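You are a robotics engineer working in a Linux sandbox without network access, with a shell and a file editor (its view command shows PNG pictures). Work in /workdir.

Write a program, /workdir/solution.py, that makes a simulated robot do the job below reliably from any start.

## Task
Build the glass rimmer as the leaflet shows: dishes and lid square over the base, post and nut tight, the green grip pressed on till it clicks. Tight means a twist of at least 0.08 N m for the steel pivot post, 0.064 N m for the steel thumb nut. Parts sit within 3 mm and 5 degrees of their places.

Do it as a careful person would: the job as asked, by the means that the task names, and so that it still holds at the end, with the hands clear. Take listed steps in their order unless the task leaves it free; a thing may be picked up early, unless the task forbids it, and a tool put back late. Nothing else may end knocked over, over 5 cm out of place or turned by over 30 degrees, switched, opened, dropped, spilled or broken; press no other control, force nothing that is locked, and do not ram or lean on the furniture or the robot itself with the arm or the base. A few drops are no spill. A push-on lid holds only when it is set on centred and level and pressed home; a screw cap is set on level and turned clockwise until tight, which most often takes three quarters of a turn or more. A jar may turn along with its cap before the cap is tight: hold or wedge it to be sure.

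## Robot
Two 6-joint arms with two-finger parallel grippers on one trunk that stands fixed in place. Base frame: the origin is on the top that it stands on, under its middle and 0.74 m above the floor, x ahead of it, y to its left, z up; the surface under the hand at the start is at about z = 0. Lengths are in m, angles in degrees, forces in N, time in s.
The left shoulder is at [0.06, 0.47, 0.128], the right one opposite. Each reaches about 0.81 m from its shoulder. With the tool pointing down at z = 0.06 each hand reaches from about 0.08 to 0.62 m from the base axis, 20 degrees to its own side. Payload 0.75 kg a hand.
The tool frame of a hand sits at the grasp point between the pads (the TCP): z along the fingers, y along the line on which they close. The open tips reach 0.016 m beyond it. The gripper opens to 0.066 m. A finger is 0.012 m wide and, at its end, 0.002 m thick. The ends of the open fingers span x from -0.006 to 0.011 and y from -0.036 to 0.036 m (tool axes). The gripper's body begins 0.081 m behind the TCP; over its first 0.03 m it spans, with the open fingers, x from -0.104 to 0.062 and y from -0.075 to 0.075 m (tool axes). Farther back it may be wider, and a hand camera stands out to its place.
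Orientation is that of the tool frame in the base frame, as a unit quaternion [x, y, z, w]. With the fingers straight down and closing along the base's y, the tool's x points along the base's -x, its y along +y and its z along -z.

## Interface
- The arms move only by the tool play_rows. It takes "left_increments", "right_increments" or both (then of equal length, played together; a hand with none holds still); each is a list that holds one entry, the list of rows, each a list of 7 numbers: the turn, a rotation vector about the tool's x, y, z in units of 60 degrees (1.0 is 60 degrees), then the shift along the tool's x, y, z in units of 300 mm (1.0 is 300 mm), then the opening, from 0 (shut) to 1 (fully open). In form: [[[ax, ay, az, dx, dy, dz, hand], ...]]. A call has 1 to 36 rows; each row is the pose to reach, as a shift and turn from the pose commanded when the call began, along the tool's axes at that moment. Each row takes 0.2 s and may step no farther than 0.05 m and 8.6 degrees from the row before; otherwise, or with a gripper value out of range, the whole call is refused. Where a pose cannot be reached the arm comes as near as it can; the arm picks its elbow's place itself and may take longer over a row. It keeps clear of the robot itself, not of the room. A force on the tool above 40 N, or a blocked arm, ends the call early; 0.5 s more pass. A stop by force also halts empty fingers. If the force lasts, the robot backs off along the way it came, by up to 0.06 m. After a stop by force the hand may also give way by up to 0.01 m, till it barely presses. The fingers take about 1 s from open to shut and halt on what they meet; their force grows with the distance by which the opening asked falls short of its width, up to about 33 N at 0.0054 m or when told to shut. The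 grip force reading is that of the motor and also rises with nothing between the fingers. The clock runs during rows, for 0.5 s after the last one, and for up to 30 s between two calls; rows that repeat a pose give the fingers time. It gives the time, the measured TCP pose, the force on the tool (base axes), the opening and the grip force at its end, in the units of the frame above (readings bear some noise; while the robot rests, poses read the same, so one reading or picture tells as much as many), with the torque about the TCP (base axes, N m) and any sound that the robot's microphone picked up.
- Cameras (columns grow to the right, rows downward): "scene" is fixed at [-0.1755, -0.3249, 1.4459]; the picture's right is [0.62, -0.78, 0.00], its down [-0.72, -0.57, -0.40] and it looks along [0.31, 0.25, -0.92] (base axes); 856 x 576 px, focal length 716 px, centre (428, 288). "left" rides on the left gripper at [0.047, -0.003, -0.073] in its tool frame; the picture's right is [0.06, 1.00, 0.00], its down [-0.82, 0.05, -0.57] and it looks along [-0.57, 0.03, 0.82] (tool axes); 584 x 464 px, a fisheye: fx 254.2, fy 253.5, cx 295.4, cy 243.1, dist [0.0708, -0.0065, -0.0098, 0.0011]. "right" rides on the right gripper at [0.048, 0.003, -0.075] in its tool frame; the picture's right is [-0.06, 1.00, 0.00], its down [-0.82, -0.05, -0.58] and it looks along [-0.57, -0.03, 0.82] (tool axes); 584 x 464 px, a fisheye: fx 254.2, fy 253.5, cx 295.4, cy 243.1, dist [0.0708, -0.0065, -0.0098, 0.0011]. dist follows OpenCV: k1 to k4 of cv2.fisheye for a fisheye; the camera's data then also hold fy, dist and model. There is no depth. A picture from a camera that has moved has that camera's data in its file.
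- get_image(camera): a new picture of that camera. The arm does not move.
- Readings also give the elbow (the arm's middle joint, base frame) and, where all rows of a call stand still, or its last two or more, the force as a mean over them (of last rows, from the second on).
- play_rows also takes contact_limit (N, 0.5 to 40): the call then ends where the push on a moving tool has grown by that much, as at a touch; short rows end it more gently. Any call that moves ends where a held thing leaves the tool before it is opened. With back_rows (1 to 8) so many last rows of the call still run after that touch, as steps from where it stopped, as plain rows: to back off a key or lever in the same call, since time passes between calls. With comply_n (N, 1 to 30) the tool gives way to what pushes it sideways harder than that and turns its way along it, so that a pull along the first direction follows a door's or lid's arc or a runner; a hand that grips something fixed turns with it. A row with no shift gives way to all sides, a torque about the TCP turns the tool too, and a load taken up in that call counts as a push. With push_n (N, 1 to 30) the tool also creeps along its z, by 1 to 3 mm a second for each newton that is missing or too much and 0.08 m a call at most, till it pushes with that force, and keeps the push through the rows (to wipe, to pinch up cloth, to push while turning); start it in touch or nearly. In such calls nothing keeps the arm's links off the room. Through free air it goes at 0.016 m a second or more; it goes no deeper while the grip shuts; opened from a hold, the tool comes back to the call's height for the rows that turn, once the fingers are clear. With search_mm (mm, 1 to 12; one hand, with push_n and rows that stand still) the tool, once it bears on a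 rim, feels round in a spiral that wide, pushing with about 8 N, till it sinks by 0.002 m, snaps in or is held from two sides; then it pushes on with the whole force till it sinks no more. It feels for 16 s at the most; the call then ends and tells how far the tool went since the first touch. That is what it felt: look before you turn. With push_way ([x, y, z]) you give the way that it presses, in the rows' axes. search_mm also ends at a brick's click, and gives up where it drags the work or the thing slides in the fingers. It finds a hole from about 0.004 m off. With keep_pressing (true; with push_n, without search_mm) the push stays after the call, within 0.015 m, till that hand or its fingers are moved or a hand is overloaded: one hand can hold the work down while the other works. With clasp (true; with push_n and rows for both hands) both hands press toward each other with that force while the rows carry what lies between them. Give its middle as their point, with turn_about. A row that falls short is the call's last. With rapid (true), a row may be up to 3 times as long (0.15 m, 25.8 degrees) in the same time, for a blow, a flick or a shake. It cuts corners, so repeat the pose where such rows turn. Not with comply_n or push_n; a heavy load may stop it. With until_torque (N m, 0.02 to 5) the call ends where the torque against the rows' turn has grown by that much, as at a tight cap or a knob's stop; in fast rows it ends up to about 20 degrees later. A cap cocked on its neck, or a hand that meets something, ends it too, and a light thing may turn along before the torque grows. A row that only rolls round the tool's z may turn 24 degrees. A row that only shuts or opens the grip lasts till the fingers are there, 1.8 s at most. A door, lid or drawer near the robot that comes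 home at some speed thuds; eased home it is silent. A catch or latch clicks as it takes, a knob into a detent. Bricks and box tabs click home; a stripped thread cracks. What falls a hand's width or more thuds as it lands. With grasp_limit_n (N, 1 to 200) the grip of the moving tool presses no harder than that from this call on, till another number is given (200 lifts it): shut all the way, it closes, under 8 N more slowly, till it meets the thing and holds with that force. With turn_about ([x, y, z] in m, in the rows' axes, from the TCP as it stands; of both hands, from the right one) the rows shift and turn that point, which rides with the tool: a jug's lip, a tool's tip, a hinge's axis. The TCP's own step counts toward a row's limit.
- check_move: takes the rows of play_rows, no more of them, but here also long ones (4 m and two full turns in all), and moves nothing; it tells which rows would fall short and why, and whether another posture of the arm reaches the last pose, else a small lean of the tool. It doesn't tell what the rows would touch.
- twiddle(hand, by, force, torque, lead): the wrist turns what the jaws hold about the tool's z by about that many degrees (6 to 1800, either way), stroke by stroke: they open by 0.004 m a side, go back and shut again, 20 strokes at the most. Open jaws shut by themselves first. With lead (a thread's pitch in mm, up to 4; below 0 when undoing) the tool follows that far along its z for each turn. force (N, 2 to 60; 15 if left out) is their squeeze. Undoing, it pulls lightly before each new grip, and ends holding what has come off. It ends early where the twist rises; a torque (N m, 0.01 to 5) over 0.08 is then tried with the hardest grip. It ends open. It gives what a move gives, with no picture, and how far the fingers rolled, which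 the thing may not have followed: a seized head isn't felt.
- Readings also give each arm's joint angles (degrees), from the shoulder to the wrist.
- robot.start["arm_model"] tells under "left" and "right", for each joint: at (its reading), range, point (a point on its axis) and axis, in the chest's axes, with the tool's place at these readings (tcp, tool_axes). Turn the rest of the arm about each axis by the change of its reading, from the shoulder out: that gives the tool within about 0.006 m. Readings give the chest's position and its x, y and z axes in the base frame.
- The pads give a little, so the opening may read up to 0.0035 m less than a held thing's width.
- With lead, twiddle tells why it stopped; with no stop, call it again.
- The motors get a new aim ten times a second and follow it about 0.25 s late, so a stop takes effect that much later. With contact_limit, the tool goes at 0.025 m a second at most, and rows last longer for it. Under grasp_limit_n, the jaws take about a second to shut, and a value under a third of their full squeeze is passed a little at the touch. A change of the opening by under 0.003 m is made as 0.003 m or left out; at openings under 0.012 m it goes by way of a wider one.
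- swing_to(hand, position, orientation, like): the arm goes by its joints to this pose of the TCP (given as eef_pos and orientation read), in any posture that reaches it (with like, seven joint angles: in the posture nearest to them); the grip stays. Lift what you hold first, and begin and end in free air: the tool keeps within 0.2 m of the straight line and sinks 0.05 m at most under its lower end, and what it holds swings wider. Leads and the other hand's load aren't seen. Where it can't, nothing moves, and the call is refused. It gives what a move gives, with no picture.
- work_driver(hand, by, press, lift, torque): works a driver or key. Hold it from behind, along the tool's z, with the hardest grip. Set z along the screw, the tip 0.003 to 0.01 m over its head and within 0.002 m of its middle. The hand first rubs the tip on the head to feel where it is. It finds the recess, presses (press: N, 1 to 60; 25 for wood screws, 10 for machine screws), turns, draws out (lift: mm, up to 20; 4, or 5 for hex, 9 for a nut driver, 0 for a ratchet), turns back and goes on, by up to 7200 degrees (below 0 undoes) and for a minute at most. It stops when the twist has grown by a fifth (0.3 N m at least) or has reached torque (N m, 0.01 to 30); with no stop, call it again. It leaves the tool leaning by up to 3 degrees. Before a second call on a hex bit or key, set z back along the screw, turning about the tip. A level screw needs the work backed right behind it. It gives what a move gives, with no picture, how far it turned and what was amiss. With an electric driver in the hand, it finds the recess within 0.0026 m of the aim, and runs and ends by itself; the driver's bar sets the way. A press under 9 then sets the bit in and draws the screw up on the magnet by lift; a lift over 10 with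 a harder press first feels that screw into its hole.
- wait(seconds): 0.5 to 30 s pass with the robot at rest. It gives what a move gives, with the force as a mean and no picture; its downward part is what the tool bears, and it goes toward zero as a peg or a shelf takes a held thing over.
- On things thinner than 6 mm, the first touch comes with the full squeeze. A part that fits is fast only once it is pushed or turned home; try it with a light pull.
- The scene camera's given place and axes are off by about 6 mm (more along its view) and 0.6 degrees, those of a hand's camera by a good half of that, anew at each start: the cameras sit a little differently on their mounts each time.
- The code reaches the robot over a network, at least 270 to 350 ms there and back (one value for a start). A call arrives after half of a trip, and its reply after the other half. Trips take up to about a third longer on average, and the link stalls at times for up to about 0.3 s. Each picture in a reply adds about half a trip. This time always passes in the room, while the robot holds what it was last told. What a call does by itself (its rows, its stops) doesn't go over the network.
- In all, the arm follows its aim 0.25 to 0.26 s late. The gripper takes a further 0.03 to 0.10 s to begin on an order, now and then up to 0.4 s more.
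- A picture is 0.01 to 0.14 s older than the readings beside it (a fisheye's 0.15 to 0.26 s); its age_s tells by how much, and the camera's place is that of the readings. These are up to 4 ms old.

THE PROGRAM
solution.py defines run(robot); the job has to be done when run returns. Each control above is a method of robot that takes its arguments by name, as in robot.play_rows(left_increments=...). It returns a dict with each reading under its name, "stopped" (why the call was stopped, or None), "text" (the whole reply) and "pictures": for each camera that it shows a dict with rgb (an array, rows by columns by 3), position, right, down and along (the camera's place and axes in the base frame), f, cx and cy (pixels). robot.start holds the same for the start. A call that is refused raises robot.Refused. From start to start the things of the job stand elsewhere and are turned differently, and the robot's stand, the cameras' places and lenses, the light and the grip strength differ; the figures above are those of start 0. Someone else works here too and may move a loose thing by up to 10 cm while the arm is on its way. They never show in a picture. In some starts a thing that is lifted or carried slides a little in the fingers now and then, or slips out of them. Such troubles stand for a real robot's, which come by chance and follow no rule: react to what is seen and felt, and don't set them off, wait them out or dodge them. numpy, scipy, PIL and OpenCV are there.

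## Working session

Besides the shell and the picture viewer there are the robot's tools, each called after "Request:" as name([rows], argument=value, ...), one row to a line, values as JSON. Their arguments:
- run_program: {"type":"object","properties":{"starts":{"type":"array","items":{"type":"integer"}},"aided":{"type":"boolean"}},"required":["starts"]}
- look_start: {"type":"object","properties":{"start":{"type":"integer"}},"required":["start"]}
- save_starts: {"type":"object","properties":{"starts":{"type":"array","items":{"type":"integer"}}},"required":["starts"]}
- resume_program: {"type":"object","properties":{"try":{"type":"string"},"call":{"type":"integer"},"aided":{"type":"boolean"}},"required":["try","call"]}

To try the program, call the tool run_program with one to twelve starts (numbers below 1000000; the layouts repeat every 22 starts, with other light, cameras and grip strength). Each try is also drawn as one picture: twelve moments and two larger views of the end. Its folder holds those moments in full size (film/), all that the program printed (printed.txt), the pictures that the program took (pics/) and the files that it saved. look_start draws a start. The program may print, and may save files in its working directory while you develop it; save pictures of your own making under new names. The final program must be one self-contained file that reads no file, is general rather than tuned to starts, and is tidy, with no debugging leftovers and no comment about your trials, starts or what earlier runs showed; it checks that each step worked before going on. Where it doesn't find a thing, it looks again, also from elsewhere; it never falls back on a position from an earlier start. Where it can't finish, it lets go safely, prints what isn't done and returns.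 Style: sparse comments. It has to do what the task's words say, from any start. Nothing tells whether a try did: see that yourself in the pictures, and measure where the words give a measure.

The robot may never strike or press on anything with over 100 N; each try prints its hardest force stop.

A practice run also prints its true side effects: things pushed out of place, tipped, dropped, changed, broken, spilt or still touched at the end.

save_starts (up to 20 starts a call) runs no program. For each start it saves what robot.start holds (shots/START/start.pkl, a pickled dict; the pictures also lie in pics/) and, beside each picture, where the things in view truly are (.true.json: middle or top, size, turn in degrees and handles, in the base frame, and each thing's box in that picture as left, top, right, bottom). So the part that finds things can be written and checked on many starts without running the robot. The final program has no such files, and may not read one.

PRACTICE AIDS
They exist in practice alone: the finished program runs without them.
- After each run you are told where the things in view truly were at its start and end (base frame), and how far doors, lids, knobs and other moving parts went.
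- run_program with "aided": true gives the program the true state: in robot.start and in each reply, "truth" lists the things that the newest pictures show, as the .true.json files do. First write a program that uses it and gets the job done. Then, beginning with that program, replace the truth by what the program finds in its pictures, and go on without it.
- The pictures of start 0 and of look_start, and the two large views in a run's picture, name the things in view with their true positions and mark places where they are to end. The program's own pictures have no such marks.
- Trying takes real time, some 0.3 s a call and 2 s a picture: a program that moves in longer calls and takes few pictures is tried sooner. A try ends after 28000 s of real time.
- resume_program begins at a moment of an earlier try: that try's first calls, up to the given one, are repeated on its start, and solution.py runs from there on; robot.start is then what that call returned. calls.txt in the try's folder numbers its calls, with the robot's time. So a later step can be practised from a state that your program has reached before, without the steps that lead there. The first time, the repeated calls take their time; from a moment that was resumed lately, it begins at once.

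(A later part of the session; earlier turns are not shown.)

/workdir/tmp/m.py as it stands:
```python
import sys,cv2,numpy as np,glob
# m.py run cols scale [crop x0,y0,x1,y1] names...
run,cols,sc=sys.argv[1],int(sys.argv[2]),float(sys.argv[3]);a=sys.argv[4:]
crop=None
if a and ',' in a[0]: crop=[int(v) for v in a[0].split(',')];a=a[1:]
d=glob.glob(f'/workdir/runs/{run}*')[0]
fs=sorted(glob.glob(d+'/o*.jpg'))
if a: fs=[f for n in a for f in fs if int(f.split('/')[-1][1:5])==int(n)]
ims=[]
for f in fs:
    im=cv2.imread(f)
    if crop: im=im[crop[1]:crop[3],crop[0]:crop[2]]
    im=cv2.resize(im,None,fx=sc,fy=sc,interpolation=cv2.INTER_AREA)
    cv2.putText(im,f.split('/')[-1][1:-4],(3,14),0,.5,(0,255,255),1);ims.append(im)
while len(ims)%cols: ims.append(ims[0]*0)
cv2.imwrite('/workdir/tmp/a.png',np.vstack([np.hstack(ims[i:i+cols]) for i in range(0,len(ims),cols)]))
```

```bash
cd /workdir && cat src/i_job.py src/z_run.py tmp/dev.py tmp/dev2.py
```

```text
# ---------------------------------------------------------------- the job

HOME = upright((0.282, 0, 0), np.pi)
STUD_TOP, SHOULDER, POST_TOP, PEG_TOP = 0.018, 0.1, 0.1145, 0.118


class Job(Hands):

    def prepare(self):
        """Finds the parts, and each arm's errors from several views of the base."""
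        for arm in self.arms:
            if not self.map.fit_mount(arm, self.robot.start["pictures"][arm.side]):
                self.park(arm)
                self.map.fit_mount(arm, arm.picture())
        for arm in self.arms[::-1]:
            self.survey(arm, STATIONS[0])
            for yaw, z in ((50, 0.08), (-45, 0.15), (-125, 0.07)):
                self.find(self.base)
                yaw *= DEG * arm.sign
                self.travel(arm, down(self.base.pose[:3, 3] + EZ * z - heading(yaw) * 0.04, yaw))
                self.base.lost = not self.look(arm, self.base)
            for station in STATIONS[1:5]:
                self.survey(arm, station)

    def centre_base(self):
        """Slides the base to where both arms reach the post well, with its lug towards the robot."""
        for _ in range(4):
            self.inspect(self.base)
            miss = gap(self.base.pose, HOME)
            if norm(miss[:2]) < 0.025 and abs(miss[5]) < 15 * DEG:
                return
            arm, way = self.plan.drag(self.base, HOME)
            self.take(arm, self.base, way)
            arm.move(shifted(HOME @ inv(self.base.hold), EZ * 0.001), 0.06, self.base.hold[:3, 3])
            self.let_go(arm, 0.02)
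            arm.rise(0.04)
        raise Trouble("the base won't slide to the middle")

    def marks(self):
        """The parts by which the camera locates the post."""
        top = [p for p in self.parts if p.eyed and p.done][-1]
        return [top] + [self.base] * (top is not self.base) + [self.post] * (self.post.done and not self.parts[10].fitted)

    def place(self, part, z):
        """The part's pose on the rimmer, with its underside at that height."""
        base, yaw = self.base.pose, yaw_of(self.base.pose)
        if part.kind in ("sponge", "grip"):
            at = (self.lid.pose if part.kind == "grip" else base)[:3, 3]
        else:
            at = apply(self.post.pose, EZ * z) if self.post.done else apply(base, PIVOT)
        return upright(np.r_[at[:2], z] - heading(yaw) * ARM_LENGTH * part.eyed, yaw)

    def holding(self, arm, z, turn=0.0):
        """The tool pose that has the held part there, with the camera on the lug's side or so far round."""
        place = self.place(arm.held, z)
        T = place @ inv(arm.held.hold)
        return T if arm.held.eyed else turned(T, EZ * (yaw_of(place) + np.pi + turn - hand_yaw(T)), place[:3, 3])

    def height(self, arm):
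        return apply(arm.tool() @ arm.held.hold, PIVOT * arm.held.eyed)[2]

    def bring(self, arm, z, turn=0.0):
        """Carries the held part over its place and looks for the rimmer there."""
        self.map.loosen(self.base, doubts(0.001, 0, 0, 0.5 * DEG))
        self.travel(arm, self.holding(arm, z, turn))
        if not self.look(arm, *self.marks()):
            raise Trouble("the base isn't where it was")

    def hover(self, arm, z, within, drift=np.zeros(3)):
        point = apply(arm.held.hold, PIVOT * arm.held.eyed)
        self.align(arm, lambda: shifted(self.holding(arm, z), -drift), self.marks(), within, point)

    def mate(self, arm, top, within=0.0007):
        """Lowers the held part's hole over what ends at that height. If it catches, lifts it and aims anew."""
        drift = np.zeros(3)
        for attempt in range(6):
            self.hover(arm, top + 0.002 + within, within, drift)
            before = arm.tool() @ arm.held.hold
            arm.push(shifted(self.holding(arm, top - 0.009), -drift))
            drift = np.clip(0.7 * gap(before, arm.tool() @ arm.held.hold)[:3] * (1, 1, 0), -0.0015, 0.0015)
            if self.height(arm) > top - 0.003 and attempt % 2:
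                arm.feel(8, 3)
            self.map.loosen(self.base, doubts(0.001, 0, 0, 0.5 * DEG))
            if self.height(arm) < top - 0.003:
                return
            arm.move(shifted(arm.tool(), EZ * 0.005), 0.03)
        raise Trouble(f"the {arm.held.name} won't go on")

    def fix(self, part, z):
        """Checks that the part sits on the rimmer at about that height, and lets it ride with the base."""
        place, centre = self.place(part, z), PIVOT * part.eyed
        miss = apply(part.pose, centre) - apply(place, centre)
        if norm(miss[:2]) > 0.004 or abs(miss[2]) > 0.0035 or tilt_of(part.pose) > 5 * DEG:
            raise Trouble(f"the {part.name} doesn't sit in its place")
        turn = lever(-part.pose[:3, :3] @ centre)[:, 5:] * 1.5 * DEG * part.eyed
        pose = turned(place, EZ * self.skew(part) * part.eyed, apply(place, centre))
        self.map.put(part, pose, doubts(0.0003, 0.0005, 0.2 * DEG, 0.2 * DEG) + turn @ turn.T, fitted=True)

    def skew(self, part):
        return wrap(yaw_of(part.pose) - yaw_of(self.base.pose))

    def screw(self, arm, part, tips, thickness, squeeze):
        """Turns the part stroke by stroke with the fingertips at that height, till the fingers slip on it."""
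        def around():
            T = down(self.place(part, tips)[:3, 3], hand_yaw(arm.tool()))
            return T @ frame(None, (-0.0005, 0, -TIP[2]))

        arm.open(thickness + 0.013)
        arm.move(around(), 0.04)
        idle = np.mean([arm.roll(8 * DEG) for _ in range(9)][1:])
        for _ in range(11):
            arm.roll(-150 * DEG - arm.rolled())
            self.map.loosen(self.base, doubts(0.0015, 0, 0, DEG))
            self.map.loosen(part, doubts(0, 0.001, 0, 0))
            self.align(arm, around, self.marks() + [part])
            arm.shut(squeeze)
            if abs(arm.width - thickness + 0.001) > 0.003:
                raise Trouble(f"the fingers missed the {part.name}")
            tight = False
            while arm.rolled() < 100 * DEG and not tight:
                tight = arm.roll(45 * DEG) > idle + 0.06 and sorted(arm.roll(7 * DEG) for _ in range(6))[-2] > idle + 0.1
            arm.open(thickness + 0.013)
            if tight:
                self.map.loosen(self.base, doubts(0.0015, 0, 0, DEG))
                self.look(arm, *self.marks(), part)
                return self.fix(part, part.seat)
        raise Trouble(f"the {part.name} doesn't get tight")

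    def prop_base(self, arm):
        self.propping = arm
        self.go(arm, shifted(self.plan.prop(arm, self.base), EZ * 0.06))
        if not self.look(arm, self.base):
            raise Trouble("the base isn't where it was")
        arm.open(0)
        T = self.plan.prop(arm, self.base)
        arm.move(shifted(T, EZ * 0.012), 0.06)
        arm.push(shifted(T, -EZ * 0.008))
        self.map.loosen(self.base, doubts(0.002, 0, 0, DEG))

    def free_base(self):
        arm, self.propping = self.propping, None
        if arm:
            arm.rise(0.05)

    def fit_post(self, post):
        arm = self.pick(post)
        self.go(arm, shifted(self.plan.hub(arm), EZ * 0.02))
        self.prop_base(self.arms[arm is self.arms[0]])
        self.bring(arm, 0.05)
        self.mate(arm, STUD_TOP)
        self.let_go(arm, 0.012)
        self.look(arm, self.base, post)
        self.fix(post, STUD_TOP - 0.005)
        self.screw(arm, post, 0.078, 0.014, 200)
        arm.rise(0.06)
        self.park(arm)
        self.free_base()

    def fit_sponge(self, sponge):
        arm = self.pick(sponge)
        obstacles = self.plan.obstacles(arm, [sponge, self.base], 0.01)
        turn, = cheapest([(self.plan.strain(arm, self.holding(arm, sponge.seat, a), obstacles, 0.035), a)
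                          for a in np.arange(24) * 15 * DEG], "no way to lay the sponge in")
        self.bring(arm, 0.05, turn)
        self.align(arm, lambda: self.holding(arm, 0.031, turn), [self.base])
        arm.move(self.holding(arm, sponge.seat + 0.003, turn), 0.03)
        self.let_go(arm, 0.008)
        arm.rise(0.04)
        self.centre_sponge(arm, sponge)

    def centre_sponge(self, arm, sponge):
        """Spreads the fingers in the sponge's hole till it lies in the middle of the base."""
        for _ in range(4):
            arm.open(FULL)
            self.travel(*self.plan.viewpoint(sponge, arms=[arm]))
            self.map.loosen(sponge, doubts(0.003, 0.002, DEG, 0))
            if not self.look(arm, sponge, self.base):
                raise Trouble("the sponge isn't in the base")
            miss = (sponge.pose - self.base.pose)[:3, 3] * (1, 1, 0)
            if norm(miss) < 0.0018 and sponge.pose[2, 3] < sponge.seat + 0.003:
                return self.fix(sponge, sponge.seat)
            obstacles = self.plan.obstacles(arm, [sponge, self.base], 0.003)
            inside = lambda yaw: down(self.base.pose[:3, 3] + EZ * 0.016, yaw) @ frame(None, -TIP)
            across = np.arctan2(miss[1], miss[0]) + np.pi / 2
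            yaw, = cheapest([(self.plan.strain(arm, inside(across + a + b), obstacles, 0.04) + 9 * b * b, across + a + b)
                             for a in (0, np.pi) for b in (0, 0.3, -0.3, 0.6, -0.6)], "no way to centre the sponge")
            arm.open(0.02)
            self.travel(arm, shifted(inside(yaw), EZ * 0.03))
            self.align(arm, lambda: inside(yaw), [self.base])
            arm.open(0.041)
            arm.open(0.025)
            arm.rise(0.04)
        raise Trouble("the sponge won't lie in the middle")

    def fit_ring(self, part):
        """Threads a dish, a spacer or the lid on the post."""
        arm = self.pick(part)
        self.bring(arm, 0.135)
        self.mate(arm, POST_TOP, 0.0015)
        self.mate(arm, SHOULDER)
        if part.seat < 0.085:
            arm.push(self.holding(arm, part.seat + 0.005), 0.04)
        self.look(arm, *self.marks(), refit=False)
        arm.push(self.holding(arm, part.seat - 0.001))
        self.let_go(arm, 0.014)
        self.square(arm, part)
        arm.rise(0.135 - arm.tool()[2, 3])

    def square(self, arm, part):
        """Swings a dish by its ring till it is over the base."""
        for _ in range(4):
            self.map.loosen(self.base, doubts(0.001, 0, 0, 0.5 * DEG))
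            if not self.look(arm, part, *self.marks()):
                raise Trouble(f"the {part.name} isn't on the post")
            if not part.eyed or abs(self.skew(part)) < 0.8 * DEG:
                break
            arm.shut()
            before = arm.tool()
            arm.settle(turned(before, -EZ * self.skew(part), apply(part.pose, PIVOT)), 0.002, 0.003, 0.4 * DEG)
            self.map.put(part, arm.tool() @ inv(before) @ part.pose, doubts(0.002, 0.001, DEG, 2 * DEG))
            arm.open(0.043)
        self.fix(part, part.seat)

    def fit_nut(self, nut):
        arm = self.pick(nut)
        self.bring(arm, 0.14)
        self.mate(arm, POST_TOP)
        self.let_go(arm, 0.012)
        self.look(arm, nut, self.lid)
        self.fix(nut, POST_TOP - 0.0065)
        self.screw(arm, nut, nut.seat + 0.008, 0.03, 12)
        arm.rise(0.04)

    def fit_grip(self, grip):
        arm = self.pick(grip)
        self.map.loosen(self.lid, doubts(0.001, 0, 0, DEG))
        self.bring(arm, 0.15)
        for _ in range(4):
            self.hover(arm, PEG_TOP + 0.003, 0.0007)
            clicked = arm.feel(18, 3) or self.height(arm) < PEG_TOP - 0.003 and arm.feel(30, 1)
            self.map.loosen(self.lid, doubts(0.002, 0, 0, 2 * DEG))
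            if clicked:
                break
            arm.rise(PEG_TOP + 0.006 - self.height(arm), 0.03)
        else:
            raise Trouble("the grip doesn't click")
        self.let_go(arm, 0.016)
        self.look(arm, self.lid, grip)
        self.fix(grip, grip.seat)
        arm.rise(0.04)

    def fit(self, part):
        if part is self.base:
            self.centre_base()
        else:
            self.inspect(part)
            steps = {"post": self.fit_post, "sponge": self.fit_sponge, "nut": self.fit_nut, "grip": self.fit_grip}
            steps.get(part.kind, self.fit_ring)(part)
        part.done = True

    def recover(self):
        """Gets both hands empty and clear after a step has gone wrong."""
        for arm in self.arms:
            if arm is self.propping:
                continue
            if arm.held and arm.width < 0.002:
                self.lose(arm)
            if arm.held is self.base:
                self.let_go(arm, 0.02)
            if arm.held:
                self.set_down(arm)
            arm.open(max(arm.grip * FULL, min(FULL, arm.width + 0.014)))
            self.park(arm)
        self.free_base()

    def build(self):
        if self.base.pose is None:
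            self.prepare()
        for part in self.parts:
            for attempt in range(5):
                if part.done:
                    break
                try:
                    self.fit(part)
                except Trouble as trouble:
                    print(f"{part.name}: {trouble}")
                    self.recover()
            if not part.done:
                raise Trouble(f"the {part.name} couldn't be fitted")
        for arm in self.arms:
            self.park(arm)


def run(robot):
    job = Job(robot)
    try:
        job.build()
        print("The rimmer is built.")
    except (Trouble, robot.Refused) as trouble:
        print(f"Stopped: {trouble}. Not done: {', '.join(p.name for p in job.parts if not p.done)}.")

# ---- development harness
import pickle, io, base64, time, traceback, zlib
np.set_printoptions(precision=1,suppress=True,linewidth=200)
NAMES={'black rimmer base':'black base','steel pivot post':'steel post','yellow sponge ring':'yellow sponge','white salt dish':'white dish','pink sugar dish':'pink dish','red spice dish':'red dish','black rimmer lid':'black lid','steel thumb nut':'steel nut','green lid grip':'green grip','brass spacer':'brass spacer'}
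def tpose(x):
    p=np.array(x['centre'],float)
    if x['size'][0]>.15: p=p-heading(x['yaw']*DEG)*(x['size'][0]/2-.06)
    p[2]-=x['size'][2]/2
    if not x.get('tilt'): p[2]=x['foot_top_z'][0]
    return upright(p,x.get('yaw',0)*DEG)
class Tap:
    def __init__(s,r):
        s.r=r;s.start=r.start;s.Refused=r.Refused;s.n=0;s.f=open('log.txt','w');s.truth=r.start.get('truth');s.clock=0;s.pics=0
        s.shots=open('shots.pkl','wb');s.last={a:b for a,b in r.start.items() if a not in('text','pictures','truth')};pickle.dump(dict(r.start),s.shots)
    def say(s,*a):
        print(f'[{s.n} {s.clock:.0f}s p{s.pics}]',*a,file=s.f,flush=True)
    def __getattr__(s,name):
        def call(**k):
            try: r=getattr(s.r,name)(**k)
            except s.r.Refused as e:
                s.say('REFUSED',name,e);raise
            s.n+=name!='check_move';s.clock=r.get('clock',s.clock);s.pics+=name=='get_image'
            if r.get('truth'): s.truth=r['truth']
            if name=='get_image': pickle.dump(dict(n=s.n,side=k['camera'],pic=dict(r['pictures'][k['camera']]),last=s.last,truth=r.get('truth')),s.shots);s.shots.flush()
            elif 'clock' in r: s.last={a:b for a,b in r.items() if a not in('text','pictures','truth')}
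            known=('clock','left_','right_','chest','left joints allow','right joints allow')
            extra=[l for l in r.get('text','').split('\n') if l and not l.startswith(known)]
            if name!='get_image' and (r.get('stopped') or name!='play_rows' or len(extra)>0): s.say('  >',name,{a:b for a,b in k.items() if 'incr' not in a},' | '.join(extra)[:600])
            return r
        return call
TAP=None
def say(*a): TAP.say(*a)
def show(T): return f'{np.round(T[:3,3]*1e3,1)} yaw {yaw_of(T)/DEG:.1f} z {np.round(T[:2,2]/DEG,1)}'
def showg(g): return f'{np.round(g[:3]*1e3,1)}mm {np.round(g[3:]/DEG,1)}deg'
def true(part):
    L=[x for x in TAP.truth or [] if NAMES.get(x['name'])==part.name]
    return min(L,key=lambda x:norm(np.array(x['centre'])-part.pose[:3,3])) if L else None
def showt(part):
    x=true(part);return 'unseen' if x is None else f"{np.round(tpose(x)[:3,3]*1e3)} yaw {x.get('yaw')} tilt {x.get('tilt')}"
class _P(pickle.Pickler):
    def persistent_id(s,o):
        if o is TAP: return 'robot'
        if isinstance(o,type) and globals().get(o.__name__) is o and o.__module__==Tap.__module__: return o.__name__
class _U(pickle.Unpickler):
    def persistent_load(s,k): return TAP if k=='robot' else globals()[k]
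def checkpoint(job,name):
    b=io.BytesIO();_P(b).dump((TAP.n,job));open(f'ck_{name}_{TAP.n}.pkl','wb').write(zlib.compress(b.getvalue()));say('== checkpoint',name)
def snap(shot,items,name):
    im=(255*(shot.rgb[...,::-1]/255.)**.7).astype(np.uint8);im=cv2.resize(im,None,fx=2,fy=2,interpolation=cv2.INTER_CUBIC)
    for k,(shape,T,bl) in enumerate(items):
        keep,rows,uv,n=visible_edges(shot,shape,T,bl)
        for p in uv[keep]: cv2.circle(im,tuple(np.rint(((p+.5)*2-.5)*8).astype(int).tolist()),7,[(0,255,0),(255,0,255),(255,255,0)][k%3],-1,cv2.LINE_AA,3)
    cv2.imwrite(f'o{TAP.n:04d}_{name}.jpg',im[::-1,::-1],[1,88])
def run(robot):
    global TAP
    TAP=Tap(robot)
    try:
        job=None
        if RESUME: TAP.n,job=_U(io.BytesIO(zlib.decompress(base64.b64decode(RESUME)))).load()
        main(TAP,job)
    except Exception as e:
        say(traceback.format_exc());print('EXC',repr(e)[:200])


# ---- logging wrappers
def wrap_method(cls,name,before=None,after=None):
    f=getattr(cls,name)
    def g(s,*a,**k):
        c=before(s,*a,**k) if before else None
        r=f(s,*a,**k)
        if after: after(c,r,s,*a,**k)
        return r
    setattr(cls,name,g)
def rel(part):
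    x=true(part)
    if x is None: return 'unseen'
    T=tpose(x)
    if part.small: d=apply(part.pose,[0,0,part.height/2])-x['centre']
    else: d=(part.pose-T)[:3,3]
    return f"err {np.round(d*1e3,1)}"+(f" yaw {wrap(yaw_of(part.pose)-yaw_of(T))/DEG:.1f}" if part.eyed else '')+(f" tilt {tilt_of(part.pose)/DEG:.0f}/{x['tilt']}" if x['tilt']>1 or tilt_of(part.pose)>.03 else '')
LAST=[]
_search=search
def search(*a,**k):
    f=_search(*a,**k);LAST.append(f);del LAST[:-4];return f
ITEMS=[]
def _flush():
    if ITEMS:
        shot,n=ITEMS[0];m=TAP.n;TAP.n=n;snap(shot,ITEMS[1:],shot.arm.side);TAP.n=m;ITEMS.clear()
def _shot(c,r,s,arm): _flush();ITEMS.append((r,TAP.n))
wrap_method(Map,'shoot',None,_shot)
def _pre(s,shot,part=None,*a): LAST.clear();return (part or shot.arm.held).pose,shot.arm.held and shot.arm.held.hold
def _scores(): return '/'.join(f'{f.score:.2f}' for f in LAST)+f' s{LAST[-1].seen:.2f}'
def _track(c,r,s,shot,part):
    ITEMS.append((part.shape,part.pose,s.blockers(part)));say('  see',part.name,_scores(),'' if r else 'MISS','d',np.round(gap(c[0],part.pose)[:3]*1e3,1),rel(part))
wrap_method(Hands,'track',_pre,_track)
def _refit(c,r,s,shot):
    p=shot.arm.held;ITEMS.append((p.shape,p.pose,()));say('  held',p.name,_scores(),'d',showg(gap(c[1],p.hold)),rel(p))
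wrap_method(Hands,'refit',_pre,_refit)
def _note(c,r,s,shot,part,fit):
    ITEMS.append((part.shape,part.pose,()));say(' NOTE',part.name,f'{fit.score:.2f}',np.round(part.pose[:3,3]*1e3),rel(part))
wrap_method(Hands,'note',None,_note)
wrap_method(Hands,'take',lambda s,arm,part,way:say('TAKE',arm.side,part.name,'direct' if way.direct else 'STAGE',f'yaw {hand_yaw(way.tool(part))/DEG:.0f} lean {180-tilt_of(way.tool(part))/DEG:.0f}',np.round(arm.solve(way.tool(part))/DEG)),lambda c,r,s,arm,*a:say(' width',arm.width,arm.reply[arm.side+'_finger_force']))
wrap_method(Hands,'inspect',lambda s,p:say('INSPECT',p.name))
wrap_method(Hands,'survey',lambda s,a,st:say('SURVEY',a.side,st))
wrap_method(Hands,'set_down',lambda s,a:say('SET DOWN',a.held.name))
wrap_method(Hands,'let_go',None,lambda c,r,s,a,k:say(' let go'))
wrap_method(Arm,'push',None,lambda c,r,s,goal,*a:say(' push',showg(gap(goal,s.tool())),s.force,s.held and np.round(apply(s.tool()@s.held.hold,PIVOT*s.held.eyed)[2]*1e3,1)))
wrap_method(Arm,'settle',lambda *a,**k:TAP.n,lambda c,r,s,goal,*a,**k:say('  settle',r,TAP.n-c,showg(gap(goal,s.tool()))))
ROLLS=[]
def _roll(c,r,s,a):
    if a>0: ROLLS.append(f"{'*' if a<.3 else ''}{r*100:.0f}")
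    elif ROLLS: say(' rolls',' '.join(ROLLS));ROLLS.clear()
wrap_method(Arm,'roll',None,_roll)
def _fix(s,part,z):
    if ROLLS: say(' rolls',' '.join(ROLLS));ROLLS.clear()
    c=PIVOT*part.eyed;say('FIX',part.name,np.round((apply(part.pose,c)-apply(s.place(part,z),c))*1e3,1),f'skew {s.skew(part)/DEG:.1f}' if part.eyed else '','TRUE',showt(part),'base',showt(s.base))
wrap_method(Job,'fix',_fix)
wrap_method(Job,'mate',lambda s,a,top,*k:say('MATE',a.held.name,top))
wrap_method(Job,'fit',lambda s,p:(checkpoint(s,p.kind),say('FIT',p.name,f'cpu {time.process_time():.0f}')))
def _rec(s): say('TROUBLE',repr(sys.exc_info()[1]),[f.name for f in traceback.extract_tb(sys.exc_info()[2]) if f.name!='g']);_flush()
wrap_method(Job,'recover',_rec)
wrap_method(Job,'prepare',None,lambda c,r,s:say('LOST',[p.name for p in s.parts if p.lost],[np.round(a.errors[:6]/DEG,1) for a in s.arms]))
import sys
def main(robot,J):
    J=J or Job(robot)
    try:
        if STOP:
            J.parts[STOP:]=[p for p in J.parts[STOP:]]
            f=Job.fit
            def fit(s,p):
                if s.parts.index(p)>=STOP: checkpoint(s,p.kind);raise KeyboardInterrupt
                f(s,p)
            Job.fit=fit
        J.build();say('BUILT');print('built')
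    except KeyboardInterrupt: say('PAUSED')
    finally: _flush()
```

Request:
run_program(starts=[12], aided=true)

```text
start 12: the program ran to its end; ended at 532 s after 329 calls; force stops 0; side effects: none; picture: runs/026_start12/film.png
truly, at the start (base frame, m): black rimmer base middle [0.247, 0.029, 0.013], turned 126.0 degrees; yellow sponge ring middle [0.448, -0.456, 0.018], turned 44.0 degrees; white salt dish middle [0.202, -0.287, 0.021], turned -45.0 degrees; brass spacer middle [0.395, 0.262, 0.015], turned -159.0 degrees; pink sugar dish middle [0.426, 0.385, 0.02], turned -90.0 degrees; brass spacer middle [0.485, 0.243, 0.015], turned 159.0 degrees; red spice dish middle [0.275, 0.357, 0.02], turned 101.0 degrees; brass spacer middle [0.33, 0.188, 0.015], turned 11.0 degrees; black rimmer lid middle [0.435, -0.225, 0.022], turned 165.0 degrees; steel pivot post middle [0.315, -0.447, 0.062], turned -179.0 degrees; steel thumb nut middle [0.397, 0.212, 0.018], turned 0.0 degrees; green lid grip middle [0.203, -0.444, 0.019], turned 152.0 degrees; left rimmer board middle [0.348, 0.328, 0.005], turned -90.0 degrees; right rimmer board middle [0.353, -0.351, 0.011], turned -89.0 degrees; rimmer leaflet middle [0.616, 0.383, 0.133], turned -90.0 degrees
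truly, at the end (base frame, m): black rimmer base middle [0.253, -0.001, 0.013], turned 179.0 degrees; yellow sponge ring middle [0.447, -0.457, 0.018], turned 44.0 degrees; white salt dish middle [0.202, -0.287, 0.021], turned -45.0 degrees; brass spacer middle [0.395, 0.262, 0.015], turned -159.0 degrees; pink sugar dish middle [0.426, 0.385, 0.02], turned -90.0 degrees; brass spacer middle [0.485, 0.243, 0.015], turned 159.0 degrees; red spice dish middle [0.275, 0.357, 0.02], turned 101.0 degrees; brass spacer middle [0.33, 0.188, 0.015], turned 11.0 degrees; black rimmer lid middle [0.435, -0.225, 0.022], turned 165.0 degrees; steel pivot post middle [0.19, 0.001, 0.061], turned -144.0 degrees; steel thumb nut middle [0.397, 0.212, 0.018], turned 0.0 degrees; green lid grip middle [0.203, -0.444, 0.019], turned 152.0 degrees; right rimmer board middle [0.353, -0.351, 0.011], turned -89.0 degrees; left rimmer board middle [0.348, 0.328, 0.005], turned -90.0 degrees
```

```bash
cd /workdir && cat tmp/l.sh; cut -c1-190 runs/026_start12/log.txt | head -150
```

```text
#!/bin/bash
# l.sh run from to [grep]
awk -v a=$2 -v b=$3 '{n=substr($1,2)+0; if(substr($1,1,1)!="[" || (n>=a&&n<=b)) print}' /workdir/runs/$1*/log.txt | grep -E "${4:-.}" | sed -E 's/ [0-9]+s p[0-9]+\]/]/; s/look (left|right) //; s/(steel|brass|black|yellow|green) //; s/  */ /g; s/\[ /[/g; s/\. /  /g; s/  */ /g; s/(mm|deg|innov|change|tilt) ?//g' | cut -c1-${W:-170}
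[0 0s p0] SURVEY right ((0.27, 0.06, 0.18), 0)
[4 7s p1]  NOTE black base 0.66 [272.   2.  -0.] err [ 13.7 -11.7  -0. ] yaw -4.2
[4 7s p1]  NOTE steel nut 0.53 [ 231. -369.   16.] err [-165.6 -581.1    6.8]
[8 18s p3]   see black base 0.63/0.63 s0.87  d [-21.7  24.6   0. ] err [-8.3 12.4 -0. ] yaw 2.2
[13 28s p5]   see black base 0.66 s0.93  d [ 3.8 -4.5 -0. ] err [-4.4  7.9 -0. ] yaw 0.7
[18 39s p7]   see black base 0.67 s0.85  d [ 1.1 -2.6  0. ] err [-3.3  5.3 -0. ] yaw -0.0
[18 39s p7] SURVEY right ((0.36, 0.28, 0.18), -100)
[22 47s p9]  NOTE black lid 0.74 [ 453. -230.   14.] err [ 0.5 -0.1  4.6] yaw -1.0
[22 47s p9]  NOTE white dish 0.74 [ 190. -273.   11.] err [1.2 0.8 0.6] yaw 0.1 tilt 8/8
[22 47s p9] SURVEY right ((0.38, 0.3, 0.18), 20)
[25 57s p11]   see white dish 0.83 s0.09  d [ 0.1  0.3 -0.3] err [1.2 1.1 0.4] yaw 0.4 tilt 8/8
[25 57s p11]   see black lid 0.77 s0.86  d [ 0.1  0.6 -0.3] err [0.9 1.  4.5] yaw -0.8
[25 57s p11]  NOTE green grip 0.54 [ 202. -445.   11.] err [-1.  -0.7  1.8]
[25 57s p11]  NOTE steel post 0.58 [ 316. -446.   12.] err [1.  0.8 4. ]
[25 57s p11] SURVEY right ((0.35, 0.35, 0.18), 140)
[28 66s p13]   see black lid 0.72 s0.56  d [-0.2 -0.9  0.1] err [0.5 0.1 4.4] yaw -0.6
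[28 66s p13]  NOTE yellow sponge 0.68 [ 449. -456.   15.] err [ 1.3 -0.1  6.2]
[28 66s p13] SURVEY right ((0.26, 0.2, 0.18), 160)
[32 85s p15]   see white dish 0.71 s0.61  d [-0.9  1.1  1. ] err [0.6 1.  1.3] yaw 0.1 tilt 8/8
[32 85s p15]   see black lid 0.70 s0.49  d [-0.3  0.3  0.1] err [-1.1  0.3  4. ] yaw -0.8
[32 85s p15] SURVEY left ((0.27, 0.06, 0.18), 0)
[37 103s p16]   see black base 0.66 s1.00  d [ 5.1 -2.6  0. ] err [ 1.3  1.5 -0. ] yaw -0.6
[37 103s p16]  NOTE red dish 0.62 [283. 345.  11.] err [4.9 5.9 2.1] yaw -0.2 tilt 2/0
[40 109s p18]   see black base 0.70 s0.62  d [-0.3 -0.9  0. ] err [1.  0.6 0. ] yaw -0.4
[43 116s p20]   see black base 0.65 s1.00  d [ 0.2 -0.2  0. ] err [1.2 0.3 0. ] yaw -0.4
[46 122s p22]   see black base 0.62 s0.75  d [-1.1  0.2 -0. ] err [0.1 0.5 0. ] yaw -0.1
[46 122s p22] SURVEY left ((0.36, 0.28, 0.18), -100)
[49 126s p24]   see red dish 0.61 s0.98  d [-1.  -2.3  0.8] err [-0.4  1.1 -0.4] yaw 0.3 tilt 3/0
[49 126s p24]  NOTE pink dish 0.66 [425. 404.  10.] err [-0.7  0.5  1. ] yaw 0.0
[49 126s p24]  NOTE brass spacer 0.70 [328. 186.   5.] err [-1.9 -1.5 -3.6]
[49 126s p24]  NOTE brass spacer 0.67 [485. 243.   9.] err [-0.3 -0.3  0. ]
[49 126s p24]  NOTE brass spacer 0.65 [394. 262.   8.] err [-1.   0.2 -1.1]
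[49 126s p24] SURVEY left ((0.38, 0.3, 0.18), 20)
[51 134s p25]   see pink dish 0.63 s0.90  d [-0.9  0.2  0.4] err [-1.6  0.6  1.4] yaw 0.2
[51 134s p25]   see red dish 0.62 s0.94  d [ 0.  -0.2 -0.6] err [-1.1  0.8 -0.9] yaw 0.2 tilt 3/0
[51 134s p25] SURVEY left ((0.35, 0.35, 0.18), 140)
[54 141s p27]   see pink dish 0.70 s1.00  d [ 0.2 -0.  -0.2] err [-0.9  0.5  2.2] yaw 0.3
[54 141s p27]   see red dish 0.60 s0.95  d [ 0.9 -0.4 -0. ] err [-0.1  0.2 -0.9] yaw 0.2 tilt 3/0
[54 141s p27] SURVEY left ((0.26, 0.2, 0.18), 160)
[58 159s p29]   see black base 0.69 s1.00  d [-0.3 -0.1 -0. ] err [ 1.7 -1.7 -0. ] yaw 0.2
[58 159s p29]   see red dish 0.65 s0.84  d [ 0.3 -0.1  0. ] err [-0.1 -0.1 -0.6] yaw 0.2 tilt 2/0
[58 159s p29] LOST [] [array([-1.5, -0.5, -0.1,  3.4,  1.2, -0.6]), array([-2. , -0.9, -0. ,  3.5,  1.9, -6.5])]
[58 159s p29] == checkpoint base
[58 159s p29] FIT black base cpu 19
[58 159s p29] INSPECT black base
[61 164s p31]  NOTE black base 0.62 [261.  11.   0.] err [ 3.  -2.6  0. ] yaw 0.2
[61 164s p31] TAKE left black base STAGE yaw 171 lean 0 [  64.   27.   92.   -3.   61. -126.]
[65 172s p33]   see black base 0.61 s0.91  d [-0.2 -0.2  0. ] err [ 2.8 -2.9  0. ] yaw 0.6
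[69 177s p35]   see black base 0.59 s0.84  d [-0.1 -0.2  0. ] err [ 2.7 -3.1  0. ] yaw 0.8
[70 180s p35]   settle True 0 [ 0.1 -0.   0.6]mm [ 0.2 -0.   0.1]deg
[72 180s p37]   see black base 0.56 s0.82  d [ 0.1 -0.3  0. ] err [ 2.8 -3.4  0. ] yaw 0.9
[76 187s p37]   settle True 4 [ 0.5  0.  -1.3]mm [-0.1  0.1  0.2]deg
[78 187s p39]   see black base 0.55 s0.82  d [ 0.1 -0.1  0. ] err [ 2.9 -3.5  0. ] yaw 1.0
[81 192s p39]   settle True 3 [ 0.3 -0.3 -0.6]mm [-0.2 -0.2  0.1]deg
[83 192s p41]   see black base 0.56 s0.80  d [ 0.1 -0.1  0. ] err [ 3.1 -3.5  0. ] yaw 1.0
[84 194s p41]   settle True 1 [-0.6  0.3 -0.7]mm [-0.1 -0.1  0.1]deg
[86 194s p43]   see black base 0.55 s0.83  d [ 0.1 -0.1  0. ] err [ 3.1 -3.6  0. ] yaw 1.0
[87 198s p43]  width 0.002 27.7
[89 203s p43]  let go
[90 206s p43] INSPECT black base
[94 218s p44]  NOTE black base 0.64 [274.  -2.   0.] err [ 1.3 -2.   0. ] yaw 0.2
[94 218s p44] == checkpoint post
[94 218s p44] FIT steel post cpu 25
[94 218s p44] INSPECT steel post
[96 224s p45]  NOTE steel post 0.64 [ 310. -451.   11.] err [-5.4 -3.8  2.7]
[96 224s p45] TAKE right steel post direct yaw -38 lean 0 [  6. -13. 131.  -4.  61.  49.]
[100 231s p47]   see steel post 0.67 s1.00  d [ 0.5  0.3 -0.2] err [-4.8 -3.4  2.5]
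[104 235s p49]   see steel post 0.64 s1.00  d [ 0.1  0.9 -0. ] err [-4.8 -2.5  2.5]
[105 238s p49]   settle True 0 [ 0.2  0.9 -0.6]mm [ 0.3  0.  -0.1]deg
[107 238s p51]   see steel post 0.65 s1.00  d [ 0.1  0.4 -0.2] err [-4.7 -2.   2.3]
[108 242s p51]  width 0.013 27.7
[110 242s p53]   held steel post 0.63/0.64 s1.00 d [ 0.2 -0.9 -0.4]mm [ 0.6 -0.3  0. ]deg err [-5.4 -1.4  2.4]
[113 245s p55]   held steel post 0.68/0.68 s1.00 d [-0.9  0.6 -0.2]mm [-0.4 -0.9 -0. ]deg err [-5.3 -1.1  3. ]
[119 256s p57]   see black base 0.67 s0.77  d [ 0.6 -0.4 -0. ] err [ 1.4 -1.9  0. ] yaw 0.4
[122 265s p57]  push [ 1.  -2.1 13.4]mm [-1.1  0.1 -0.1]deg [ 0.7  3.5 16.2] None
[125 270s p58]   held steel post 0.66/0.66 s1.00 d [ 0.2  0.2 -0.3]mm [-0.1  0.  -0. ]deg err [ 1.9 -0.4  3.3]
[125 270s p58]   see black base 0.60 s0.37  d [0.7 0.3 0. ] err [ 2.1 -1.6  0. ] yaw 0.2
[125 270s p58] MATE steel post 0.018
[134 284s p58]   settle False 8 [-0.1 -0.4 -5.6]mm [-0.4  0.6  0.4]deg
[135 284s p59]   held steel post 0.66/0.67 s1.00 d [ 0.5  0.1 -0.4]mm [-0.1 -0.4 -0. ]deg err [0.6 0.  3.2]
[135 284s p59]   see black base 0.53 s0.39  d [ 0.3 -0.   0. ] err [ 2.4 -1.   0. ] yaw -0.6
[144 296s p59]   settle False 8 [ 0.2 -0.2 -2.9]mm [-0.4 -1.1 -0.2]deg
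[145 296s p60]   held steel post 0.65/0.65 s1.00 d [ 2.9 -0.1 -0.1]mm [0.  2.1 0. ]deg err [ 1.1 -0.5  2.2]
[145 296s p60]   see black base 0.51 s0.39  d [ 0.5 -0.3  0. ] err [ 2.9 -1.3 -1. ] yaw -0.4
[153 309s p60]   settle False 8 [2.2 0.3 1.1]mm [-0.2 -0.9 -0.2]deg
[154 309s p61]   held steel post 0.62/0.58 s1.00 d [ 4.7 -0.4 -0.3]mm [ 0.4  3.5 -0.1]deg err [ 1.1 -0.3  2. ] tilt 3/3
[154 309s p61]   see black base 0.49 s0.40  d [ 0.5 -0.1  0. ] err [ 2.4 -1.3 -3. ] yaw -0.4 tilt 0/3
[162 321s p61]   settle False 8 [1.1 2.4 0.4]mm [-0.9 -0.6 -0.2]deg
[163 321s p62]   held steel post 0.60/0.62 s1.00 d [ 3.8  0.5 -0.3]mm [-0.4  2.8  0.2]deg err [ 0.4 -0.4  2.3] tilt 2/3
[163 321s p62]   see black base 0.46/0.47 s0.43  d [0.6 0.1 0. ] err [ 3.  -1.9 -2.9] yaw 0.5 tilt 0/3
[164 324s p62]  push [-3.5  2.1  6. ]mm [ 0.6 -0.3  0.5]deg [ 1.7 15.  -0.2] 15.0
[165 326s p62]  let go
[166 326s p63]   see black base 0.49 s0.53  d [-0.8  0.2 -0. ] err [ 3.2 -1.6  0.1] yaw 0.3
[166 326s p63]   see steel post 0.68 s1.00  d [ 0.2 -0.9 -0.2] err [ 1.3 -0.4  2.3]
[166 326s p63] FIX steel post [-1.8  0.6  1.8]  TRUE [190.   3.  13.] yaw -147.0 tilt 0 base [272.   0.   0.] yaw 178.0 tilt 0
[178 343s p63]  rolls *13 *18 *13 *13 *14 *11 *10 *11 *16
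[180 346s p63]   settle True 1 [0.5 0.4 0.4]mm [ 0.5  0.1 -0.3]deg
[182 346s p65]   see black base 0.67 s0.70  d [ 0.1 -0.3  0. ] err [ 2.9 -1.1  0.1] yaw 0.2
[182 346s p65]   see steel post 0.64 s1.00  d [0.  0.9 0.2] err [ 2.5 -0.2  0.7]
[183 348s p65]   settle True 1 [ 0.3 -0.1  0.2]mm [0.7 0.2 0.1]deg
[185 348s p67]   see black base 0.67 s0.69  d [0.1 0.1 0. ] err [ 3.  -0.8  0.1] yaw -0.2
[185 348s p67]   see steel post 0.65 s1.00  d [0.1 0.1 0.1] err [ 2.7 -0.   0.7]
[186 350s p67]   settle True 1 [ 0.  -0.1  0.1]mm [ 0.7  0.2 -0.1]deg
[188 350s p69]   see black base 0.66 s0.69  d [-0.   0.1  0. ] err [ 3.1 -0.7  0.1] yaw -0.2
[188 350s p69]   see steel post 0.63 s1.00  d [0.1 0.1 0. ] err [2.8 0.1 0.7]
[189 353s p69]   settle True 1 [-0.1  0.   0.1]mm [ 0.7  0.2 -0. ]deg
[191 353s p71]   see black base 0.67 s0.69  d [0.  0.1 0. ] err [ 3.1 -0.6  0.1] yaw -0.2
[191 353s p71]   see steel post 0.62 s1.00  d [0. 0. 0.] err [2.8 0.2 0.6]
[200 369s p71]  rolls 14 10 14 9 12 13
[201 370s p71]   settle True 1 [ 0.6 -0.2 -0.7]mm [ 0.4 -0.5  0.7]deg
[203 370s p73]   see black base 0.66 s0.71  d [ 0.  -0.3  0. ] err [3.2 0.1 0.1] yaw 0.1
[203 370s p73]   see steel post 0.64 s1.00  d [ 0.   0.5 -0.2] err [ 3.9 -0.1  1.4]
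[204 373s p73]   settle True 1 [ 0.6  0.1 -0.7]mm [ 0.5 -0.6 -0. ]deg
[206 373s p75]   see black base 0.66 s0.71  d [0.  0.1 0. ] err [3.2 0.2 0.1] yaw -0.1
[206 373s p75]   see steel post 0.63 s1.00  d [ 0.   0.1 -0. ] err [ 4.  -0.   1.2]
[207 375s p75]   settle True 1 [ 0.5  0.1 -0.8]mm [ 0.5 -0.6 -0. ]deg
[209 375s p77]   see black base 0.66 s0.71  d [0.  0.1 0. ] err [3.3 0.3 0.1] yaw -0.1
[209 375s p77]   see steel post 0.61 s1.00  d [ 0.  0. -0.] err [4.  0.  1.1]
[210 378s p77]   settle True 1 [ 0.2  0.2 -0.9]mm [ 0.5 -0.6 -0. ]deg
[212 378s p79]   see black base 0.65 s0.71  d [0. 0. 0.] err [3.3 0.4 0.1] yaw -0.0
[212 378s p79]   see steel post 0.59 s1.00  d [0. 0. 0.] err [4.  0.1 1. ]
[221 394s p79]  rolls 11 16 15 14 9 15
[224 399s p79]   settle True 3 [ 0.4 -0.5 -1. ]mm [ 0.4 -0.6 -0.2]deg
[226 399s p81]   see black base 0.66 s0.71  d [-0.3 -0.2  0. ] err [3.1 0.2 0.1] yaw 0.4
[226 399s p81]   see steel post 0.64 s1.00  d [ 0.1  0.4 -0.5] err [3.8 0.7 1.5]
[232 410s p81]   settle True 6 [-0.5 -0.6 -0.8]mm [ 0.1 -0.2 -0.1]deg
[234 410s p83]   see black base 0.65 s0.71  d [0.1 0.1 0. ] err [3.2 0.3 0.1] yaw 0.2
[234 410s p83]   see steel post 0.64 s1.00  d [ 0.   0.  -0.1] err [3.9 0.8 1.3]
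[237 416s p83]   settle True 3 [ 0.5 -0.2 -0.3]mm [ 0.3 -0.3 -0.3]deg
[239 416s p85]   see black base 0.66 s0.71  d [-0. -0.  0.] err [3.2 0.3 0.1] yaw 0.2
[239 416s p85]   see steel post 0.64 s1.00  d [ 0. -0. -0.] err [3.9 0.7 1.2]
[240 418s p85]   settle True 1 [ 0.5  0.2 -0.5]mm [ 0.4 -0.3 -0. ]deg
[242 418s p87]   see black base 0.66 s0.71  d [0. 0. 0.] err [3.2 0.3 0.1] yaw 0.2
[242 418s p87]   see steel post 0.62 s1.00  d [ 0.  -0.  -0.1] err [3.9 0.7 1.1]
[251 434s p87]  rolls 14 16 13 14 11 12
[252 435s p87]   settle True 1 [-0.7 -0.2 -0.4]mm [ 0.3 -0.2  0.3]deg
[254 435s p89]   see black base 0.67 s0.71  d [-0.2 -0.4  0. ] err [ 3.  -0.   0.1] yaw 0.5
[254 435s p89]   see steel post 0.65 s1.00  d [ 0.1  0.4 -0.5] err [3.8 0.4 0.5]
[255 438s p89]   settle True 1 [-0.4  0.6  0.8]mm [ 0.4 -0.3 -0.1]deg
[257 438s p91]   see black base 0.66 s0.71  d [0. 0. 0.] err [3.1 0.  0.1] yaw 0.3
[257 438s p91]   see steel post 0.64 s1.00  d [ 0.  0. -0.] err [3.9 0.4 0.4]
[260 443s p91]   settle True 3 [-0.3 -0.2  0.2]mm [ 0.2 -0.2 -0.2]deg
[262 443s p93]   see black base 0.66 s0.71  d [-0.1  0.1  0. ] err [3.1 0.1 0.1] yaw 0.3
[262 443s p93]   see steel post 0.65 s1.00  d [-0.   0.  -0.1] err [3.8 0.5 0.3]
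[263 446s p93]   settle True 1 [-0.  -0.7 -0.6]mm [ 0.  -0.3 -0.3]deg
[265 446s p95]   see black base 0.66 s0.70  d [ 0. -0.  0.] err [3.1 0.1 0.1] yaw 0.3
[265 446s p95]   see steel post 0.65 s1.00  d [ 0. -0. -0.] err [3.9 0.4 0.2]
[274 461s p95]  rolls 13 17 6 16 11 12
[276 464s p95]   settle True 2 [-0.  -0.6  0.2]mm [ 0.2 -0.2  0.1]deg
[278 464s p97]   see black base 0.67 s0.71  d [-0.1 -0.3  0. ] err [ 3.  -0.2  0.1] yaw 0.7
```

```bash
cd /workdir && W=170 tmp/l.sh 026 278 400 'rolls|FIX|TROUB|push|let'; python tmp/m.py 026 3 0.45 57 58 59 60 61 62; ls runs/026_start12 | head -30
```

```text
[296] rolls 11 10 12 13 14 8
[325] rolls 8 29 *29 *28 *25 *30 *29 *22
[325] FIX post [0.2 0.6 1 ] TRUE [190 1 8.] yaw -144.0 0 base [272 -1 0.] yaw 179.0 0
calls.txt
ck_base_58.pkl
ck_post_94.pkl
ck_sponge_329.pkl
film
film.png
log.txt
o0004_right.jpg
o0008_right.jpg
o0013_right.jpg
o0018_right.jpg
o0022_right.jpg
o0025_right.jpg
o0028_right.jpg
o0032_right.jpg
o0037_left.jpg
o0040_left.jpg
o0043_left.jpg
o0046_left.jpg
o0049_left.jpg
o0051_left.jpg
o0054_left.jpg
o0058_left.jpg
o0061_left.jpg
o0065_left.jpg
o0069_left.jpg
o0072_left.jpg
o0078_left.jpg
o0083_left.jpg
o0086_left.jpg
```

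View /workdir/runs/026_start12/film.png

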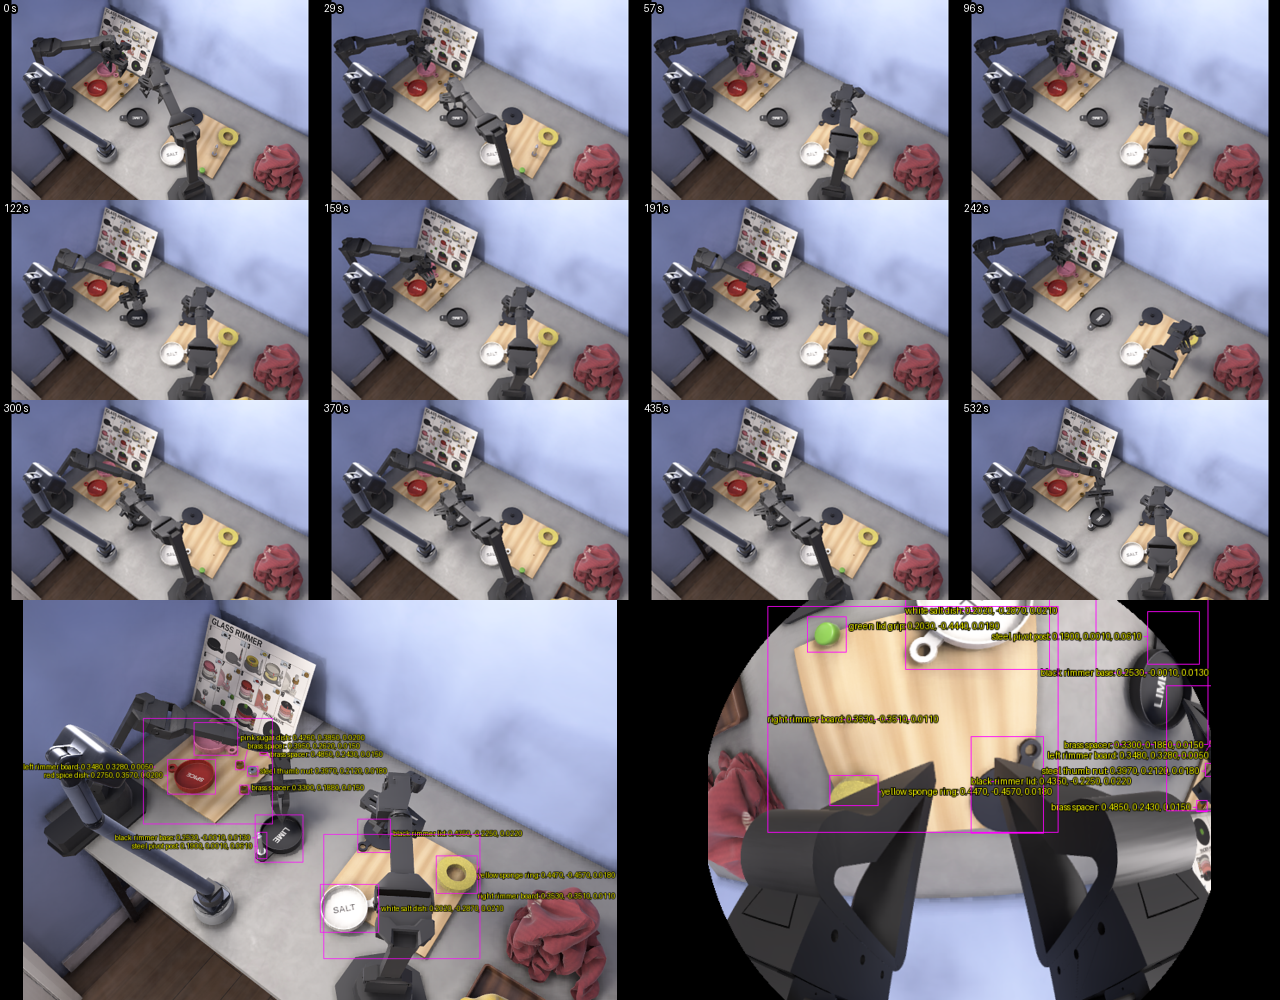

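```bash
cd /workdir && sed -n 122,140p runs/026_start12/calls.txt; cat tmp/m.py; python tmp/m.py 026 3 0.42 125 135 145 154 163 166
```

```text
122 264.7 s play_rows
123 268.6 s play_rows
124 270.1 s play_rows
125 270.4 s get_image
126 273.0 s play_rows
127 274.3 s play_rows
128 275.6 s play_rows
129 277.0 s play_rows
130 278.2 s play_rows
131 279.5 s play_rows
132 280.8 s play_rows
133 282.5 s play_rows
134 283.8 s play_rows
135 284.1 s get_image
136 285.9 s play_rows
137 287.4 s play_rows
138 288.6 s play_rows
139 289.9 s play_rows
140 291.1 s play_rows
import sys,cv2,numpy as np,glob
# m.py run cols scale [crop x0,y0,x1,y1] names...
run,cols,sc=sys.argv[1],int(sys.argv[2]),float(sys.argv[3]);a=sys.argv[4:]
crop=None
if a and ',' in a[0]: crop=[int(v) for v in a[0].split(',')];a=a[1:]
d=glob.glob(f'/workdir/runs/{run}*')[0]
fs=sorted(glob.glob(d+'/o*.jpg'))
if a: fs=[f for n in a for f in fs if int(f.split('/')[-1][1:5])==int(n)]
ims=[]
for f in fs:
    im=cv2.imread(f)
    if crop: im=im[crop[1]:crop[3],crop[0]:crop[2]]
    im=cv2.resize(im,None,fx=sc,fy=sc,interpolation=cv2.INTER_AREA)
    cv2.putText(im,f.split('/')[-1][1:-4],(3,14),0,.5,(0,255,255),1);ims.append(im)
while len(ims)%cols: ims.append(ims[0]*0)
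cv2.imwrite('/workdir/tmp/a.png',np.vstack([np.hstack(ims[i:i+cols]) for i in range(0,len(ims),cols)]))
```

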